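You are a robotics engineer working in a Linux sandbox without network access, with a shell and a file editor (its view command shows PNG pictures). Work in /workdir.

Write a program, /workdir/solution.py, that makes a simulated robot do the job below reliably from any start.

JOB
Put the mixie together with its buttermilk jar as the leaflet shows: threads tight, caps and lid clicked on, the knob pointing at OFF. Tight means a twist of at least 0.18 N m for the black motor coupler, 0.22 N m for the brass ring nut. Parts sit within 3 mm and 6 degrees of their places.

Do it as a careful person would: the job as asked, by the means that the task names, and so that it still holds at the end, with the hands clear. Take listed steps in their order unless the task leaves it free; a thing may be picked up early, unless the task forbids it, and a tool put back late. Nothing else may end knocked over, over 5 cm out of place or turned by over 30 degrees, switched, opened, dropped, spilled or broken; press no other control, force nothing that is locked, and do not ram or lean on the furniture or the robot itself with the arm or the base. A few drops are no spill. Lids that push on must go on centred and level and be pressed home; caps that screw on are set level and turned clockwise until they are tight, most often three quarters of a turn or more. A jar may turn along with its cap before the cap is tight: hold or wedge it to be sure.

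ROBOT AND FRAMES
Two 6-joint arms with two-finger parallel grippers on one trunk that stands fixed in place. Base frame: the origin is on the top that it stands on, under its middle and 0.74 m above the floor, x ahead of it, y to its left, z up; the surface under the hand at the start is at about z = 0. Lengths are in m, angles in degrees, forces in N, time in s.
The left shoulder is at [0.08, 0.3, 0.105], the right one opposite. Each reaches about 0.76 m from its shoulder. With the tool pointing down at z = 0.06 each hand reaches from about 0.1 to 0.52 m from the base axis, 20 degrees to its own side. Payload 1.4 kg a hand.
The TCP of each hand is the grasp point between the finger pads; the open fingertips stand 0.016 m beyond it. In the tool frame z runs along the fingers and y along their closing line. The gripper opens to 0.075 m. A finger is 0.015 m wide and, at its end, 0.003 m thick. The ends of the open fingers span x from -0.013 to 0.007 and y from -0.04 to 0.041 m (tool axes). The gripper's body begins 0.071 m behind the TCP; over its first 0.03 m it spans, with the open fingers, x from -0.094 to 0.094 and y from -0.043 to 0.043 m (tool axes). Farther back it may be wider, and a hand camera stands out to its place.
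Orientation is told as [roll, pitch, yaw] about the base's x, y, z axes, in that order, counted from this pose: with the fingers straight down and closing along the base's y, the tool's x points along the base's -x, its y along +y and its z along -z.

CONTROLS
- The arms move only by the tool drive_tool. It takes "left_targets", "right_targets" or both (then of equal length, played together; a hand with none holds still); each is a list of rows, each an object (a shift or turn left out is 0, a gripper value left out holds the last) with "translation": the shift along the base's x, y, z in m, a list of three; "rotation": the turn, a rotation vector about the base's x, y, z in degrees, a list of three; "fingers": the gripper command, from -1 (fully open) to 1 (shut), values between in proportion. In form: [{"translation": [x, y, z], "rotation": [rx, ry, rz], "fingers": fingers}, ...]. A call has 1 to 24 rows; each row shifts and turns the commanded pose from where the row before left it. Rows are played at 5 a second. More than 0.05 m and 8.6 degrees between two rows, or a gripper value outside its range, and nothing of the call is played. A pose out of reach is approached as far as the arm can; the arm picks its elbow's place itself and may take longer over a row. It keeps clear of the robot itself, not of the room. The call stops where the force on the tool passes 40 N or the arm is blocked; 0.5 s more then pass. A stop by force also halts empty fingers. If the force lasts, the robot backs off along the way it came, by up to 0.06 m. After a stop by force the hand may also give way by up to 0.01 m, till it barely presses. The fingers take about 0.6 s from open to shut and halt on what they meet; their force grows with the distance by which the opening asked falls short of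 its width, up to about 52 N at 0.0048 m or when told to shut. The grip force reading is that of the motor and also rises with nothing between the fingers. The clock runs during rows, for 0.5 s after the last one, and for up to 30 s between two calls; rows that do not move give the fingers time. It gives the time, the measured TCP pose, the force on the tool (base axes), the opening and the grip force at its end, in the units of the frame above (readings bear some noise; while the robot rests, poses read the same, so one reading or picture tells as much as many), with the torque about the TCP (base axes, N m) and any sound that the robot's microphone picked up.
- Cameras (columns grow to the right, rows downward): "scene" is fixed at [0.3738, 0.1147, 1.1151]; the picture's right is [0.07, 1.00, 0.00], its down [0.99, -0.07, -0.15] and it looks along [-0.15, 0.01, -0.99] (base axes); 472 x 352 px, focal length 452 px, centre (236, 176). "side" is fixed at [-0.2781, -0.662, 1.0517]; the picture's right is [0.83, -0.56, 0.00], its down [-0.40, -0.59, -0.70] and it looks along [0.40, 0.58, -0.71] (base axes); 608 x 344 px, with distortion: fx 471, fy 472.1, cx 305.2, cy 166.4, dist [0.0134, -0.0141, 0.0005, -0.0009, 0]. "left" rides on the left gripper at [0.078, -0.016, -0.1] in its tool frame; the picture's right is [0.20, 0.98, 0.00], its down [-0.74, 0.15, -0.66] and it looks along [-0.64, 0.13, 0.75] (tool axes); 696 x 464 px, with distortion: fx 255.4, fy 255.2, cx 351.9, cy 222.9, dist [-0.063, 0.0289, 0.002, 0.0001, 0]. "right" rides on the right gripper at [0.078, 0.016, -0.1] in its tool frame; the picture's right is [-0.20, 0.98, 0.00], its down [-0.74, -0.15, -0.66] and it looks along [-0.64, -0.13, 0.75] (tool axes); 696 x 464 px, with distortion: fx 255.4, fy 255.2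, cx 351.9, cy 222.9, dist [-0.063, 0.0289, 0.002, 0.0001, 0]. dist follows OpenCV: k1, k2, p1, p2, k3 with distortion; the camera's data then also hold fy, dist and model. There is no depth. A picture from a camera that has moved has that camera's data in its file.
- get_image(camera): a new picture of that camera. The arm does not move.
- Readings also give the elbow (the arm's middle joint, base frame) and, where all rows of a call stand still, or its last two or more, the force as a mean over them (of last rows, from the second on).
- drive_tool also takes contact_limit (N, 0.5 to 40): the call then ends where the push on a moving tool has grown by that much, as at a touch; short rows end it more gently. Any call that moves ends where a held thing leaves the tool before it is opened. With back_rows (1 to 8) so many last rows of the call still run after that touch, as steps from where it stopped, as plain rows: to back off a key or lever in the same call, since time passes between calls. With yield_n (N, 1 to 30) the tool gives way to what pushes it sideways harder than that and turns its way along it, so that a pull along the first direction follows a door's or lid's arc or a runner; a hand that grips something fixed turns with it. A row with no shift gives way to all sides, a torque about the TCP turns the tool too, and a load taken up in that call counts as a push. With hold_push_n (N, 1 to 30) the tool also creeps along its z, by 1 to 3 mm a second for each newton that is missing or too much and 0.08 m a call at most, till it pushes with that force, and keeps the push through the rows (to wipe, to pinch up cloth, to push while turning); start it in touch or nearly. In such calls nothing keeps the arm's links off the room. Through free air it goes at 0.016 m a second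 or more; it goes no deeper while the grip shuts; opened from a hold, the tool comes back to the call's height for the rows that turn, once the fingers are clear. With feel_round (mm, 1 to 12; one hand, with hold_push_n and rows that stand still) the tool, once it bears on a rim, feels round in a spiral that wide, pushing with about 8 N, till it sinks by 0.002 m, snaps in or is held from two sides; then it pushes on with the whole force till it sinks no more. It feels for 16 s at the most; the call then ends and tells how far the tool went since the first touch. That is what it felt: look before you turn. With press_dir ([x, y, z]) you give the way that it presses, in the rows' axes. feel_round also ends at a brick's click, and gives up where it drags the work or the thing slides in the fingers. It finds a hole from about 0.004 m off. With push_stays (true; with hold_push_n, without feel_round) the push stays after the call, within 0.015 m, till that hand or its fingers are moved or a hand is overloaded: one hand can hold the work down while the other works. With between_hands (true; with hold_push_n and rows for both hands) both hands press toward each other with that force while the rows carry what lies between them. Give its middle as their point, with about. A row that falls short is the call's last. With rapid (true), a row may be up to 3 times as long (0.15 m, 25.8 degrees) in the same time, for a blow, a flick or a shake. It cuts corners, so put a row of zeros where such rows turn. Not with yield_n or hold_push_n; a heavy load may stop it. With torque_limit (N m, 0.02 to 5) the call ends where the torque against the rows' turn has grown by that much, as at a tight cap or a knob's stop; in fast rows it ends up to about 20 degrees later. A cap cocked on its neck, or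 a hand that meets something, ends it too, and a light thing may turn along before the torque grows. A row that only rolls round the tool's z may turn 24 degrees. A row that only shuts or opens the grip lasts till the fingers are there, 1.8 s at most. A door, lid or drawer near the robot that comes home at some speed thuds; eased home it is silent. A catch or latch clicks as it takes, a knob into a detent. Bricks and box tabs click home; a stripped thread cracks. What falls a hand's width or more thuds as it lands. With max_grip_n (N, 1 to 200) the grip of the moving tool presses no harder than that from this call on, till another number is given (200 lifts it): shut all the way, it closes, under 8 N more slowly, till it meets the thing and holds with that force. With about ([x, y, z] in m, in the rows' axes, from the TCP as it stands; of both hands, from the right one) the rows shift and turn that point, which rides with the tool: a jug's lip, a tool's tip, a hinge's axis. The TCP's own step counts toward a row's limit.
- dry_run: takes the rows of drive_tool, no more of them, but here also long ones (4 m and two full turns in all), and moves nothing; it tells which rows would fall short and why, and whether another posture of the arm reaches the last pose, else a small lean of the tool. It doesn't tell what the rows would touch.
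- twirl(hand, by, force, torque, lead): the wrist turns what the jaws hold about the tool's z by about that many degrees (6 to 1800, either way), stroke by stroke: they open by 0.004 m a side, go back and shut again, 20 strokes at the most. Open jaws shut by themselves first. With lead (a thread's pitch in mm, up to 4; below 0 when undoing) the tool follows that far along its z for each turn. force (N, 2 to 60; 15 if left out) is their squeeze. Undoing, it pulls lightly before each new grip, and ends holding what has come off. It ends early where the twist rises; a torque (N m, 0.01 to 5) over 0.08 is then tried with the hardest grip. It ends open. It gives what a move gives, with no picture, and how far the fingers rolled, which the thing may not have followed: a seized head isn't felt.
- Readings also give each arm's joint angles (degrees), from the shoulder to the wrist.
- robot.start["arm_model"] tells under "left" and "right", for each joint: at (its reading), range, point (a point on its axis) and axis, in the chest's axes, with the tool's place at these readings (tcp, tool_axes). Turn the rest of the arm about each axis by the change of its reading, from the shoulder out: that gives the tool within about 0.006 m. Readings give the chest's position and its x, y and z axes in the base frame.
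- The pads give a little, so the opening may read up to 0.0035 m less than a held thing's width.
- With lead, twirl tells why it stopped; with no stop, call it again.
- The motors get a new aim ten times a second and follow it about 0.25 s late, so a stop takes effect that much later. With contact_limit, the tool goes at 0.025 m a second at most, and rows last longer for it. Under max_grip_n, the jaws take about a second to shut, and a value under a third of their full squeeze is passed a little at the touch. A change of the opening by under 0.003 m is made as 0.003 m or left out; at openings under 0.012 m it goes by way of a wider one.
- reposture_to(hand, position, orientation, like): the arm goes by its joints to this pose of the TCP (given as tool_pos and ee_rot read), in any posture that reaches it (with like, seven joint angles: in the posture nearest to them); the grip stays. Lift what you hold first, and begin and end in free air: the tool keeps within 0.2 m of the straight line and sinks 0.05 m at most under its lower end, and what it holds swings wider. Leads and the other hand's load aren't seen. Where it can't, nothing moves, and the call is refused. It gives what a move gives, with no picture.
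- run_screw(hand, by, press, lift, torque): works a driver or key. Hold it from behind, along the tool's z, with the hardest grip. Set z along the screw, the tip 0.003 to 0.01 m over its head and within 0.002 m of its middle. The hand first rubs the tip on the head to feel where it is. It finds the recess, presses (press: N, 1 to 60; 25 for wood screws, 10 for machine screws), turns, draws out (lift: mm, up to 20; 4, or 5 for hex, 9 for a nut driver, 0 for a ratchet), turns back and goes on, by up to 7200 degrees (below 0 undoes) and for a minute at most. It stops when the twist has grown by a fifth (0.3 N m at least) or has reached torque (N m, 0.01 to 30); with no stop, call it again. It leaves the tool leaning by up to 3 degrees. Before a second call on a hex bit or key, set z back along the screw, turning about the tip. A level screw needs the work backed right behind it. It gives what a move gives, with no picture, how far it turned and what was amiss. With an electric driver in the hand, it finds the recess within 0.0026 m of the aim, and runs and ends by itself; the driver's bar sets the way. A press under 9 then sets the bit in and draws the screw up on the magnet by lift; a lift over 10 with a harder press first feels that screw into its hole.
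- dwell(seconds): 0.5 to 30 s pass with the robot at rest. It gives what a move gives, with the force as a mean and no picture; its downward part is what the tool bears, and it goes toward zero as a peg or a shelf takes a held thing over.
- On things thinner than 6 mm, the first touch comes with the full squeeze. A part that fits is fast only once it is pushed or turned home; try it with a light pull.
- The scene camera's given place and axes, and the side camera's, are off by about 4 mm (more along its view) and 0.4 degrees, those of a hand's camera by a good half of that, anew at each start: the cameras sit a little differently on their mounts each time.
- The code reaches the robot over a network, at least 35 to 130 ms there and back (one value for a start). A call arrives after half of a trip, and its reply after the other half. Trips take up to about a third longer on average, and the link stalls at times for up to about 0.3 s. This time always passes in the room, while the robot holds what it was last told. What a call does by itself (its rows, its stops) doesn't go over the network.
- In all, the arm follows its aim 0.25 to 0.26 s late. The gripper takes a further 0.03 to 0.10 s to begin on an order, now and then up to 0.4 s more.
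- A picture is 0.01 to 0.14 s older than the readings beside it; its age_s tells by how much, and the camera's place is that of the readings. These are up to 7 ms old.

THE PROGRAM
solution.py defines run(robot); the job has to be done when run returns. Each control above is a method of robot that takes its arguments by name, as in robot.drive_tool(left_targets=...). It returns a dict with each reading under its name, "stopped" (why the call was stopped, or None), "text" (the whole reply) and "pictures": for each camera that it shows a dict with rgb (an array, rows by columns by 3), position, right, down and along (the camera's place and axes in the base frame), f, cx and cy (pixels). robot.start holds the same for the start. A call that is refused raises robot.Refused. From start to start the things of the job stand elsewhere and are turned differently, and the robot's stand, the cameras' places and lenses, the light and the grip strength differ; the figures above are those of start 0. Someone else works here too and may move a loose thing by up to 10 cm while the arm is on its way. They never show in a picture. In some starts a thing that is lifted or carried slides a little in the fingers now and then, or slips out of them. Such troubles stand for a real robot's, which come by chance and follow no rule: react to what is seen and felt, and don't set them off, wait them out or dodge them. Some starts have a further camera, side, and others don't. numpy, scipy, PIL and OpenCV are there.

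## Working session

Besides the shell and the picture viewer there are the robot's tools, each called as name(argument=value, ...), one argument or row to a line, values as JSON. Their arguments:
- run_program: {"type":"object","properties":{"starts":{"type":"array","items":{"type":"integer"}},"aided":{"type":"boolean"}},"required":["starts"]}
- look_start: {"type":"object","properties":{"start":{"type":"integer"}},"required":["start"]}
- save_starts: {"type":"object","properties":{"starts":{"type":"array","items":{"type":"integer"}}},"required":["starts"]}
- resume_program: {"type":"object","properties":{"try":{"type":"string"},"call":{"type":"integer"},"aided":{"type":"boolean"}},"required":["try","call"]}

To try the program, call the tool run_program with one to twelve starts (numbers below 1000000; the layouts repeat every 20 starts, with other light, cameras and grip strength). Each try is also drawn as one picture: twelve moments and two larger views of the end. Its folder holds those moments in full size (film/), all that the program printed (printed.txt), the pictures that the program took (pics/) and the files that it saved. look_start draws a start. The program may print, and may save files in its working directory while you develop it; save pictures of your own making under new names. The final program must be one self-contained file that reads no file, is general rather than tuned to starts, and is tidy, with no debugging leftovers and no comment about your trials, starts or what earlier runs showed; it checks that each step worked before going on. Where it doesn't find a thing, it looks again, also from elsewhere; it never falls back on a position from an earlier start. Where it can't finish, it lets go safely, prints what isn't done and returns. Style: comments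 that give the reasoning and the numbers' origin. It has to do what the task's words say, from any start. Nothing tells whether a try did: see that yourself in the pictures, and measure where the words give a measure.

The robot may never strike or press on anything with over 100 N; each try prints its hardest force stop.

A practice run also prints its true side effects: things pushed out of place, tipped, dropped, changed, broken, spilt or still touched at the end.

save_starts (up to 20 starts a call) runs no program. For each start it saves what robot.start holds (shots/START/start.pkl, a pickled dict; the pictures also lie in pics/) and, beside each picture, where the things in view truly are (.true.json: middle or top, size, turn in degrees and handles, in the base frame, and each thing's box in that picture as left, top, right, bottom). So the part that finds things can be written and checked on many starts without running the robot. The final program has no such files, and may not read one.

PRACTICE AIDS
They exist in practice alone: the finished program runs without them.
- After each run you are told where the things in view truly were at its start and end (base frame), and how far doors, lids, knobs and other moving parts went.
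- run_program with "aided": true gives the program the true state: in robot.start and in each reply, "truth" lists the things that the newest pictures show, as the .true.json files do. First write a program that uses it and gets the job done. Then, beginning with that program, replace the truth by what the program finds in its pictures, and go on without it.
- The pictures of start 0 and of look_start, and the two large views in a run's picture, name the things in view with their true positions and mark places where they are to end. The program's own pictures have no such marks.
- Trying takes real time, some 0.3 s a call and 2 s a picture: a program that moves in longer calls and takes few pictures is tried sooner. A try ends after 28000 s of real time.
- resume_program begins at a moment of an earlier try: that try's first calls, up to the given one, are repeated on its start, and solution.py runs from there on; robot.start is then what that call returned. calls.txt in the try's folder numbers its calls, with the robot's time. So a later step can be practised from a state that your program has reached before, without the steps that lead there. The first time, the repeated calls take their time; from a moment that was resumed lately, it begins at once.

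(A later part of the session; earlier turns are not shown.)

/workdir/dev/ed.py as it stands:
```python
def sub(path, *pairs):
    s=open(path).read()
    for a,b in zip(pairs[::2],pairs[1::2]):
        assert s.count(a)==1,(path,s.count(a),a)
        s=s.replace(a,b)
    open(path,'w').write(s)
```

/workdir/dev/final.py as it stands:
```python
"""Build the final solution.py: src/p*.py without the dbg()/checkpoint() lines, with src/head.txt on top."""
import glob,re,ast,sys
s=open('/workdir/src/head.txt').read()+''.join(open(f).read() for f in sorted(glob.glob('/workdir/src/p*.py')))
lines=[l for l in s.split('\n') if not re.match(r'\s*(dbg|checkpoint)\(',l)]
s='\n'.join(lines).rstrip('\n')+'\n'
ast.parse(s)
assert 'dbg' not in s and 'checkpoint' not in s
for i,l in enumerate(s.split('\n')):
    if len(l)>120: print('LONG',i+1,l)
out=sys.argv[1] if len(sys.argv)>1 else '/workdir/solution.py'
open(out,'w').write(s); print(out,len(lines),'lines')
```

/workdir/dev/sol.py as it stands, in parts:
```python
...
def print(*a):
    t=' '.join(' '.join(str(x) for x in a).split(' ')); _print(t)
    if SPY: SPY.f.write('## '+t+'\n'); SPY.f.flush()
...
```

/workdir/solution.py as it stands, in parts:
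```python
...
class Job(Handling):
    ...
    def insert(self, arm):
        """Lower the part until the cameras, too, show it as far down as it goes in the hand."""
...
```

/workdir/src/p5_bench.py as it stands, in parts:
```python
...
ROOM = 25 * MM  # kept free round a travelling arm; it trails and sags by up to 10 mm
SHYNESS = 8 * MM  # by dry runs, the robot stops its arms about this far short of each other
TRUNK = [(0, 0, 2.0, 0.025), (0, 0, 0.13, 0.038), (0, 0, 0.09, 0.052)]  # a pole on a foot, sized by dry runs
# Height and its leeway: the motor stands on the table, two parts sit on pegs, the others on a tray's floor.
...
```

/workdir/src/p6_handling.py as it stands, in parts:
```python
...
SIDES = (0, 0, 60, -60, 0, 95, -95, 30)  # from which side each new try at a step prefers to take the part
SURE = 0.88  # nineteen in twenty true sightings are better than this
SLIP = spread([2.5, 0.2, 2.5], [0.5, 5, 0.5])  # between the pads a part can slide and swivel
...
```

```bash
cd /workdir && sed -n 1500,2000p solution.py
```

```text
        part = self.parts[name]
        self.settle(arm, part.pose() @ grip, 0.8 * MM)
        self.clamp(arm, name)
        arm.held, arm.held_gap = part, arm.gap
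        part.attach(arm)
        # The pads centre the part and stand it square between them.
        part.loosen(spread([0.4, 2, 0.3], [2, 0.7, 2]))
        if name != 'jar':
            up = part.local.R[:, 2]
            square = Pose(swing(up, up * [1, 0, 1]) @ part.local.R, part.local.p * [1, 0, 1])
            part.expect(square, spread([99, 0.3, 99], [0.5, 99, 5]))

    def lift(self, arm):
        self.rise(arm, 0.035)
        self.watch([arm], arm.held.name, SLIP)

    def let_go(self, arm, name, onto):
        part, arm.held = self.parts[name], None
        part.attach(onto)
        part.loosen(spread([0.7, 0.7, 1], 1.5))
        self.slide(arm, [arm.pose()], gap=self.opening(name), still=4)

    def release(self, arm, name, onto):
        self.let_go(arm, name, onto)
        self.rise(arm, size_of(name)[1] - STEPS[name].depth + 0.02)

    def free_spots(self, name):
        """Places on the trays that other parts have left; those of the rings have pegs."""
        radius = size_of(name)[0]
        posts = np.vstack([self.posts([name])] + [(*self.homes[n], 0.015) for n in ('seal', 'spacer')])
        for home in self.homes.values():
            middle = np.mean([p for p in self.homes.values() if apart(p, home) < 0.25], 0)
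            # A part's place is at least 35 mm from its tray's rim; a wider part is set farther in.
            spot = home + unit((middle - home) * [1, 1, 0]) * 1.5 * max(radius - 0.03, 0)
            if room_at(spot, posts) > radius + 0.012:
                yield spot

    def standing(self, arm, name, spot, grip, off=0):
        """The tool pose that stands a part on `spot`; one with a marked side is turned as it will be needed."""
        spin = heading(self.parts['motor'].pose().R[:, 0])
        if STEPS[name].repeat != 360:
            spin = arm.bearing(spot) - tool_yaw(grip)
        return Pose(turn(Z, spin + off), spot) @ grip

    def set_down(self, arm, spots):
        """Stand the held part on the first of these places where the hand has room."""
        part = arm.held
        for spot, off in itertools.product(spots, (0, 25, -25, 50, -50)):
            q = arm.reach(self.standing(arm, part.name, spot, part.local.inv(), off))
            if q is not None and self.clearance(arm, q, self.posts(), [], table=False, gap=arm.gap + 0.012) > 0:
                break
        else:
            raise Failed(f'there is no room to set the {part.name} down')
        self.make_way(arm, q)
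        self.travel(arm, arm.lean_to(arm.model(q)[0].shifted(0.035 * Z)))
        self.look([arm], part.name, SLIP)
        # The last 5 mm only load the soft joints, by about 3 N.
        self.hoist(arm, self.standing(arm, part.name, spot, part.local.inv(), off), ladder(0.03, -0.005, 6 * MM))
        self.release(arm, part.name, None)
        self.watch([arm], part.name, NUDGE)


# ---------------------------------------------------------------- putting it together

TIGHT = 0.36  # N m beyond the friction; the task asks for 0.18 and 0.22, and readings scatter by 0.05
PITCH = {'coupler': 1 * MM, 'nut': 2 * MM}
LEAD = {'jar': 1.0}  # degrees by which it is set ahead, since it ends about that far back once the nut is tight
FIRM = 34  # N; push fits take up to about 25


class Undone(Failed):
    def __init__(self, name):
        super().__init__(f'the {name} has left its place')
        self.name = name


class Job(Handling):
    # ---- where a part goes

    def seat(self, name):
        """The part's final place, plumb under the mouth of its guide."""
        step = STEPS[name]
        return self.parts[step.base].pose()(step.seat + step.entry * Z) - step.entry * Z

    def seated(self, arm, name, grip, off=0):
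        """The tool's pose with the part home, heading `off` degrees beside the arm as far as symmetry allows."""
        repeat, motor, p = STEPS[name].repeat, self.parts['motor'].pose(), self.seat(name)
        spin = wrap(arm.bearing(p) + off - tool_yaw(motor @ grip))
        if repeat:
            spin = repeat * round(spin / repeat) + LEAD.get(name, 0)
        return Pose(motor.R @ turn(Z, spin), p) @ grip

    def goal(self, arm, rise=0.0, off=0):
        return self.seated(arm, arm.held.name, arm.held.local.inv(), off).shifted(rise * Z)

    def miss(self, name):
        return self.parts[name].pose().p - self.seat(name)

    def on_guide(self, name):
        miss, step = self.miss(name), STEPS[name]
        return np.hypot(*miss[:2]) < 3 * MM and -4 * MM < miss[2] < max(step.entry - 2.5 * MM, step.rest + MM)

    def engaged(self, name):
        """Beside its guide a part would be over 10 mm off the axis, so it is on it, however badly."""
        miss = self.miss(name)
        return np.hypot(*miss[:2]) < 10 * MM and miss[2] < STEPS[name].entry - 1.5 * MM

    def twist(self, name):
        """By how many degrees the part is turned from the way that the leaflet shows."""
        R, repeat = self.parts['motor'].pose().R.T @ self.parts[name].pose().R, STEPS[name].repeat
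        return (heading(R[:, 0]) + repeat / 2) % repeat - repeat / 2 if repeat else 0

    def is_home(self, name):
        """A first try has to leave room for the cameras' error. A click proves the height; too low is an error."""
        miss, tilt = self.miss(name), angle_between(self.parts[name].pose().R[:, 2], Z)
        leeway = 3 * MM if self.attempt or self.clicked else 2.5 * MM
        near = max(np.hypot(*miss[:2]), miss[2] * (not self.clicked), -0.6 * miss[2]) < leeway
        play = 2.5 if name in LEAD and self.attempt < 2 else 4
        return near and tilt < 4 and abs(self.twist(name) - LEAD.get(name, 0)) < play

    def read_heading(self, name):
        """Look straight down on the motor's panel, the jar's handle or the knob's pointer."""
        target = self.seat('knob') if name == 'motor' else self.parts[name].pose()(size_of(name)[1] * Z)
        arm = min(self.arms, key=lambda arm: apart(arm.points[0], target))
        q = self.viewpoint(arm, target, target + turn(Z, arm.bearing(target)) @ [-0.055, 0, 0.16], [])
        self.make_way(arm, q)
        self.travel(arm, q, FULL_GAP)
        self.watch([arm], name)
        self.seek_turn(name)

    # ---- fetching

    def best_grip(self, name, pose, push):
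        """Cost, arm and grip of the easiest way to bring the part from `pose` to its seat."""
        step, options = STEPS[name], []
        for arm in self.arms:
            def goals(grip):
                home = self.seated(arm, name, grip)
                swung = [self.seated(arm, name, grip, off) for off in (-24, 24) if step.fit == 'thread']
                return [home, home.shifted((step.entry + 4 * MM) * Z)] + swung

            cost, grip = self.plan(arm, name, pose, goals, step.leans, name == 'knob', push)
            options.append((cost + 20 * apart(arm.points[0], self.seat(name)), arm, grip))
        return min(options, key=lambda option: option[0])

    def easiest(self, name, start, end, push):
        """The arm and grip for a short move of a mounted part."""
        options = [(*self.plan(arm, name, start, lambda g: [end @ g], STEPS[name].leans, False, push), arm)
                   for arm in self.arms]
        _, grip, arm = min(options, key=lambda option: option[0])
        if grip is None:
            raise Failed(f'no hand gets at the {name}')
        return arm, grip

    def relay(self, name):
        """One hand brings a part to a place from which the other can mount it."""
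        pose, options = self.parts[name].pose(), []
        between = np.array([0.2, 0, 0])  # both hands reach best just ahead of the trunk
        for spot in sorted(self.free_spots(name), key=lambda spot: apart(spot, between)):
            onward = self.best_grip(name, Pose(self.parts['motor'].pose().R, spot), 0)[0]
            for arm in self.arms if onward < np.inf else ():
                cost, grip = self.plan(arm, name, pose, lambda g: [self.standing(arm, name, spot, g)], (8, 36), True)
                options += [(cost + onward, arm, grip, spot)] if grip else []
            if len(options) > 1:
                break
        if not options:
            raise Missing(name, 'is out of both hands\' reach')
        _, arm, grip, spot = min(options, key=lambda option: option[0])
        self.take(arm, name, grip)
        self.lift(arm)
        self.set_down(arm, [spot])

    def fetch(self, name):
        step = STEPS[name]
        push = step.push if self.on_guide(name) else 0.6 * step.push
        for _ in range(2):
            _, arm, grip = self.best_grip(name, self.parts[name].pose(), push)
            if grip is not None:
                self.take(arm, name, grip)
                return arm
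            if not self.engaged(name):
                self.relay(name)
        raise Failed(f'no hand can bring the {name} to its place')

    def holds_well(self, arm):
        """Whether the part still sits in the fingers so that it can be mounted."""
        step, grip = STEPS[arm.held.name], arm.held.local.inv()
        lean = np.degrees(np.arctan2(-grip.R[2, 0], -grip.R[2, 2]))
        least = step.leans[0] - (3 if step.fit == 'thread' else 8)
        return least < lean < step.leans[1] + 3 and arm.reach(self.goal(arm, step.entry)) is not None

    # ---- fitting

    def stand_by(self, arm):
        """The other hand watches the work from the side."""
        name, other = arm.held.name, self.other(arm)
        step = STEPS[name]
        target = self.seat(name) + max(step.entry, step.depth) * Z
        sweep = [(0, 0), (step.clear + 0.03, 0)] + [(0, -56), (0, 56)] * (step.fit == 'thread')
        postures = [arm.lean_to(self.goal(arm, rise, off)) for rise, off in sweep]
        in_jar = name == 'nut' or step.base == 'spindle'
        eye = target + turn(Z, arm.bearing(target) - 90 * arm.sign) @ ([0.11, 0, 0.17] if in_jar else [0.17, 0, 0.1])
        self.travel(other, self.viewpoint(other, target, eye, postures), FULL_GAP)

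    def present(self, arm):
        """Bring the held part right over its guide."""
        part, both = arm.held, [arm, self.other(arm)]
        name, step = part.name, STEPS[part.name]
        self.make_way(arm, arm.lean_to(self.goal(arm)))
        self.travel(arm, arm.lean_to(self.goal(arm, step.clear + 0.025)))
        self.watch([arm], name, SLIP)
        if not self.holds_well(arm):
            raise Failed(f'the {name} has slid in the fingers')
        self.stand_by(arm)
        self.watch(both, name, SLIP)
        self.hoist(arm, self.goal(arm), ladder(step.clear + 0.025, step.entry + 0.008))
        self.watch(both, name, SLIP)
        if name == 'foot':  # its lugs have to meet the motor's slots
            self.seek_turn(name)
        for _ in range(4):
            self.settle(arm, self.goal(arm, step.entry + 4 * MM), 0.5 * MM, part.local.p)
            self.watch(both, name, SLIP)
            if np.hypot(*self.miss(name)[:2]) < 0.6 * MM:
                break

    def bear(self, arm, rises, forces, step=7 * MM):
        """Go through these heights over the seat while the held part exerts these forces."""
        off = wrap(tool_yaw(arm.pose()) - arm.bearing(self.seat(arm.held.name)))
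        goal = self.goal(arm, 0, off)
        return self.drive(arm, [arm.aim(goal.shifted(rise * Z), force, arm.held.local.p)
                                for rise, force in zip(rises, forces)], step=step)

    def lower(self, arm, push):
        """Feel the part down its guide: where it sticks, rock it and push harder. Tells the last push."""
        name, step = arm.held.name, STEPS[arm.held.name]
        floor = {'thread': step.rest, 'snap': -20 * MM}.get(step.fit, 0.8 * MM)
        found = max(step.entry - 4 * MM, (step.entry + step.rest) / 2)  # any higher, it may stand on the guide's tip
        most = np.clip(arm.strength(arm.q), 4, step.push)
        push, stuck = min(push, most), 0
        for _ in range(30):
            rise = self.miss(name)[2]
            lead = min(8 * MM, max(rise - step.rest, 0) + 4 * MM)
            self.bear(arm, np.linspace(rise, rise - lead, 4)[1:], [-push * Z] * 3)
            now = self.miss(name)[2]
            # The arm and its pads give, unread, by about 0.2 mm for each N.
            if now < floor - 0.2 * MM * push or step.fit == 'snap' and self.clicked:
                break
            if now > rise - 2.5 * MM:
                stuck += 1
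                # A part that has not found its guide gets one light rock; more could tip it over in the pads.
                if stuck > 1 and now > found or stuck > 2 and push >= most:
                    break
                if stuck <= 2:
                    star = ring_of(1.5 * stuck, -4, 6)[[0, 3, 1, 4, 2, 5]]
                    self.bear(arm, [now] * 7, [*star, -4 * Z], step=25 * MM)
                push = min(most, push + 4 * (now - 2.5 * MM < self.miss(name)[2] < found))
        # Ease off, but not all the way: the arm springs back and might pull a catch open again.
        rises = self.miss(name)[2] + np.array([0.08, 0.13]) * MM * push
        self.bear(arm, rises, [-push / 2 * Z, -(1 + push / 8) * Z])
        return push

    def insert(self, arm):
        """Lower the part until the cameras, too, show it as far down as it goes in the hand."""
        name, step, push = arm.held.name, STEPS[arm.held.name], 0
        for again in range(3):
            if again:  # the pads creep down the seal till their tips stand on the foot, so it needs a new grip
                yaw, lean = tool_yaw(arm.held.local.inv()), angle_between(arm.pose().R[:, 2], -Z)
                self.let_go(arm, name, self.parts[step.base])
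                self.grasp(arm, name, grips(name, yaw, lean)[0].shifted(0.5 * MM * Z))
            push = self.lower(arm, push)
            # The parts below have some play, and the motor may give way.
            for below in {step.base, 'motor'}:
                self.parts[below].loosen(spread([0.3, 0.3, 0.05], [0.05, 0.05, 0.3]))
            self.look([arm, self.other(arm)], name, SLIP)
            if not self.on_guide(name):
                raise Failed(f'the {name} does not enter its place')
            if step.fit != 'tight' or again and self.miss(name)[2] < 0.5 * MM:
                break

    def press(self, name):
        """Push a part home from above with the fingertips, where the pads could not hold it hard enough.

        Tells whether it had the full push.
        """
        step, part, height = STEPS[name], self.parts[name], size_of(name)[1]
        raised = part.pose().shifted((height - step.depth) * Z)
        arm, grip = self.easiest(name, raised, raised, FIRM)

        def over(rise):
            R = (raised @ grip).R
            return Pose(R, part.pose()(height * Z) + rise * Z - R @ HEEL)

        self.make_way(arm, arm.lean_to(over(0)))
        self.travel(arm, arm.lean_to(over(self.headroom(arm, over(0), 0.02, gap=step.span))), step.span)
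        self.watch([arm], name)
        self.hoist(arm, over(0), [12 * MM])
        self.watch([arm], name)
        self.settle(arm, over(3 * MM), MM, HEEL)
        push = 0
        for push in ladder(0, FIRM, 4):
            off = arm.pose()(HEEL) - over(0)(HEEL)
            # Unread, the arm gives by up to 0.55 mm for each N; more than that, and the tips have slid off.
            if self.clicked or np.linalg.norm(off) > (6 + 0.55 * push) * MM:
                break
            self.drive(arm, [arm.aim(over(min(off[2], 0)), -push * Z, HEEL)], step=4 * MM)
        self.drive(arm, [arm.aim(over(0), -push / 3 * Z, HEEL), arm.aim(over(2 * MM))], step=7 * MM)
        self.rise(arm, 0.02)
        self.watch([arm, self.other(arm)], name, NUDGE)
        return push == FIRM

    def sweep(self, arm, name, lean, end, by=8):
        """Tool poses round a mounted part, from the present heading to `end`."""
        base = Pose(None, self.seat(name) + self.miss(name)[2] * Z)
        return [base @ grips(name, yaw, lean)[0] for yaw in ladder(tool_yaw(arm.pose()), end, by)]

    def stroke(self, arm, name, lean, end, drag, torque):
        """Turn the clamped part clockwise; tells whether it stood that torque. `drag` lists the free strokes' twist."""
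        # With this light squeeze the pads slip before the thread can take harm.
        poses = self.sweep(arm, name, lean, end)
        reply = self.drive(arm, [arm.aim(pose, -3 * Z) for pose in poses], still=0, torque_limit=0.25)
        if not reply['stopped'] and arm.torque[2] < np.median(drag) + TIGHT / 2:
            drag.append(arm.torque[2])
            return False
        for pose in self.sweep(arm, name, lean, end - 6, 2):  # each 2 degrees add up to 0.15 N m
            if arm.gap < STEPS[name].width - 7 * MM:
                raise Failed(f'the fingers have slid off the {name}')
            self.drive(arm, [arm.aim(pose, -2 * Z)], still=0, max_grip_n=48)
            if arm.torque[2] > np.median(drag) + torque:
                return True
        return False

    def regrip(self, arm, name, lean, end):
        """Open, swing round the part to the heading `end`, and clamp it again."""
        def look():
            self.parts[name].loosen(spread([0.1, 0.1, 0.7], 0.3))
            self.parts[STEPS[name].base].loosen(spread([0.1, 0.1, 0.03], [0.03, 0.03, 0.3]))
            self.parts['jar'].loosen(spread(0.15, [0.2, 0.2, 0.7]) * (name == 'nut'))
            self.look([arm, self.other(arm)], name)

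        self.slide(arm, [arm.pose()], gap=STEPS[name].width + 5 * MM)
        if name == 'nut' and arm.sign * (end - tool_yaw(arm.pose())) < 0:  # at that end the hand hides the nut
            look()
        way = self.sweep(arm, name, lean, end)
        self.settle(arm, way[-1], 1.6 * MM, approach=way, hop=3 * MM)
        arm.rest(0.15)
        look()
        self.clamp(arm, name)

    def slacken(self, arm, name, lean, first, last, degrees):
        for _ in range(int(degrees / (first - last)) + 1):
            self.regrip(arm, name, lean, last)
            poses = self.sweep(arm, name, lean, first)
            self.drive(arm, [arm.aim(pose, -3 * Z) for pose in poses], max_grip_n=48, torque_limit=0.8)

    def screw(self, arm):
        """Turn the part down its thread, stroke by stroke, till it is tight."""
        part, name, step = arm.held, arm.held.name, STEPS[arm.held.name]
        half = next((half for half in range(56, 16, -8)
                     if all(arm.reach(self.goal(arm, 5 * MM, off)) is not None for off in (half, -half))), 16)
        first, last = arm.bearing(self.seat(name)) + np.array([half, -half])
        lean = angle_between(arm.pose().R[:, 2], -Z)
        arm.held = None
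        part.attach(self.parts[step.base])
        drag, was_tight, jams = [0.1], False, 0  # the thread's and the wrist's friction show as about 0.1 N m
        for _ in range(2800 // (2 * half)):  # the threads take 3 and 4 turns
            start = tool_yaw(arm.pose())
            stood = self.stroke(arm, name, lean, last, drag, TIGHT + 0.08 * jams)
            turned = max(start - tool_yaw(arm.pose()), 0)
            part.correct(np.r_[-Z * min(max(self.miss(name)[2], 0), PITCH[name] * turned / 360), 0, 0, 0])
            # The hand may have met something; only a twist that comes back after a new grip is the thread's.
            if stood and was_tight and turned < 35:
                return
            self.regrip(arm, name, lean, first)
            was_tight = stood and self.miss(name)[2] < 2.5 * MM
            jams = jams + 1 if stood and not was_tight else 0
            if jams == 3:
                self.slacken(arm, name, lean, first, last, 60)
                raise Failed(f'the {name} jams on its thread')
            if was_tight and name == 'nut' and not self.jar_is_straight():
                self.slacken(arm, name, lean, first, last, 200)
                raise Undone('jar')
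        raise Failed(f'the {name} does not come tight')

    def jar_is_straight(self):
        """The nut may drag the jar round in its last turn. Later the foot's play gives back about a degree."""
        self.seek_turn('jar')
        return abs(self.twist('jar') + 1.2) < (3.7 if self.attempt < 4 else 5)

    def wind_back(self):
        """Turn the jar on its foot, 40 degrees at a time, until one more grip can set it straight."""
        jar = self.parts['jar']
        for _ in range(int(abs(self.twist('jar')) / 40)):
            pose, turns = jar.pose(), [turn(Z, a) for a in ladder(0, -40 * np.sign(self.twist('jar')), 6)]
            arm, grip = self.easiest('jar', pose, pose.turned(turns[-1], pose.p), 0)
            self.take(arm, 'jar', grip)
            self.slide(arm, [arm.pose().turned(R, jar.pose().p) for R in turns])
            self.release(arm, 'jar', self.parts['foot'])

    def mount(self, name):
        """One try at a step, from wherever the part now is."""
        step, part = STEPS[name], self.parts[name]
        if step.repeat and part.parent is None:
            for keyed in ['motor'] + [name] * (step.repeat == 360):
                self.read_heading(keyed)
        elif name == 'jar' and part.parent not in self.arms:
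            self.wind_back()
        arm = part.parent if part.parent in self.arms else self.fetch(name)
        if not self.engaged(name):
            self.clicks = min(self.clicks, 0)
            self.lift(arm)
            self.present(arm)
        else:
            self.stand_by(arm)
            angles = ladder(0, LEAD.get(name, 0) - self.twist(name), 6)
            self.slide(arm, [arm.pose().turned(turn(Z, angle), self.seat(name)) for angle in angles])
        self.insert(arm)
        if step.fit == 'thread':
            self.screw(arm)
        if step.fit == 'loose':
            part.correct(np.r_[arm.pose().R.T @ Z * -self.miss(name)[2], 0, 0, 0])  # it sinks as it is let go
        self.release(arm, name, self.parts[step.base])
        self.watch([arm, self.other(arm)], name, NUDGE)
        pressed = step.fit == 'snap' and not self.clicked and self.on_guide(name) and self.press(name)
        if not self.is_home(name):
            raise Failed(f'the {name} is not home')
        if name == 'nut' and not self.jar_is_straight():
            raise Failed('the jar has turned')
        if step.fit == 'snap' and not self.clicked:
            if not pressed or self.attempt < 3:
                raise Failed(f'the {name} has not clicked')
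            print(f'The {name} was pressed hard several times and looks home, but no click was heard.')

    # ---- the whole job

    def recover(self):
        """Get the hands free after a try that went wrong; a part whose grip won't do is set down."""
        idle = max(self.arms, key=lambda arm: (not arm.held, self.clearance(arm, arm.q, self.posts(), [])))
        with suppress(Failed):
            self.park(idle)
        for arm in self.arms:
            arm.trim = np.zeros(6)
            # What is on its guide stays there: pulling at it might lift or drag the whole mixie.
            if arm.held and (self.clicked or self.engaged(arm.held.name)):
                self.release(arm, arm.held.name, self.parts[STEPS[arm.held.name].base])
            self.slide(arm, [arm.pose()], gap=arm.gap + 7 * MM if arm.shut and not arm.held else None, still=4)
            if self.clearance(arm, arm.q, self.posts(), []) < ROOM / 2:
                self.rise(arm, 0.02)
        for arm in self.arms:
            if arm.held and (self.attempt % 3 == 2 or not self.holds_well(arm)):
                self.put_back(arm)
            if not arm.held and self.attempt % 3 == 2:  # a fresh start from elsewhere
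                self.park(arm)

    def put_back(self, arm):
        home = self.homes[arm.held.name]
        self.set_down(arm, sorted(self.free_spots(arm.held.name), key=lambda spot: apart(spot, home)))

    def complete(self, name):
        to_do, trouble, self.clicks = [name], None, 0
        for self.attempt in range(len(SIDES)):
            try:
                if trouble:
                    self.recover()
                if isinstance(trouble, Missing) and self.parts[trouble.name].parent not in self.arms:
                    self.find(trouble.name)
                while to_do:
                    self.mount(to_do[-1])
                    to_do.pop()
                return
            except Failed as error:
                print(f'{name}: {error}')
                trouble = error
                to_do += [error.name] if isinstance(error, Undone) else []
        raise trouble

    def retire(self):
        """Let go of everything and take the hands away."""
        for arm in sorted(self.arms, key=lambda arm: bool(arm.held)):
            try:
                with suppress(Failed):
                    self.recover()
                if arm.held:
                    self.put_back(arm)
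                self.park(arm)
            except Exception as error:
                print(f'The {arm.side} hand is not put away: {error}.')


def run(robot):
    job, to_do = Job(robot), list(STEPS)
    try:
        job.survey()
        while to_do:
            job.complete(to_do[0])
            to_do.pop(0)
        print('The mixie is put together.')
    except Exception as error:  # whatever went wrong, the hands have to let go safely
        print(f'Not done: {", ".join(to_do)} ({error}).')
    job.retire()
```

```bash
cd /workdir && python3 - <<'EOF'
import sys; sys.path.insert(0,'dev')
from ed import sub
sub('src/p6_handling.py', "SURE = 0.88  # nineteen in twenty true sightings are better than this", "SURE = 0.88  # share of a part's usual agreement; a poorer sighting is checked from another side")
sub('src/p5_bench.py', "# by dry runs, the robot stops its arms about this far short of each other", "# the robot stops its arms about this far short of each other, as dry_run tells")
sub('src/p5_bench.py', "# a pole on a foot, sized by dry runs", "# a pole on a foot, sized with dry_run")
EOF
python3 dev/final.py && diff solution.py old/final_059.py; python3 - <<'EOF'
import ast
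a=ast.dump(ast.parse(open('/workdir/solution.py').read())); b=ast.dump(ast.parse(open('/workdir/old/final_059.py').read()))
print('same code:', a==b)
EOF
awk 'length>120' solution.py | wc -l; grep -n "open(\|truth\|pickle\|dbg\|np.load\|imwrite" solution.py; cp solution.py old/final_060.py
```

```text
/workdir/solution.py 1999 lines
948,949c948,949
< SHYNESS = 8 * MM  # the robot stops its arms about this far short of each other, as dry_run tells
< TRUNK = [(0, 0, 2.0, 0.025), (0, 0, 0.13, 0.038), (0, 0, 0.09, 0.052)]  # a pole on a foot, sized with dry_run
---
> SHYNESS = 8 * MM  # by dry runs, the robot stops its arms about this far short of each other
> TRUNK = [(0, 0, 2.0, 0.025), (0, 0, 0.13, 0.038), (0, 0, 0.09, 0.052)]  # a pole on a foot, sized by dry runs
1356c1356
< SURE = 0.88  # share of a part's usual agreement; a poorer sighting is checked from another side
---
> SURE = 0.88  # nineteen in twenty true sightings are better than this
same code: True
0
```

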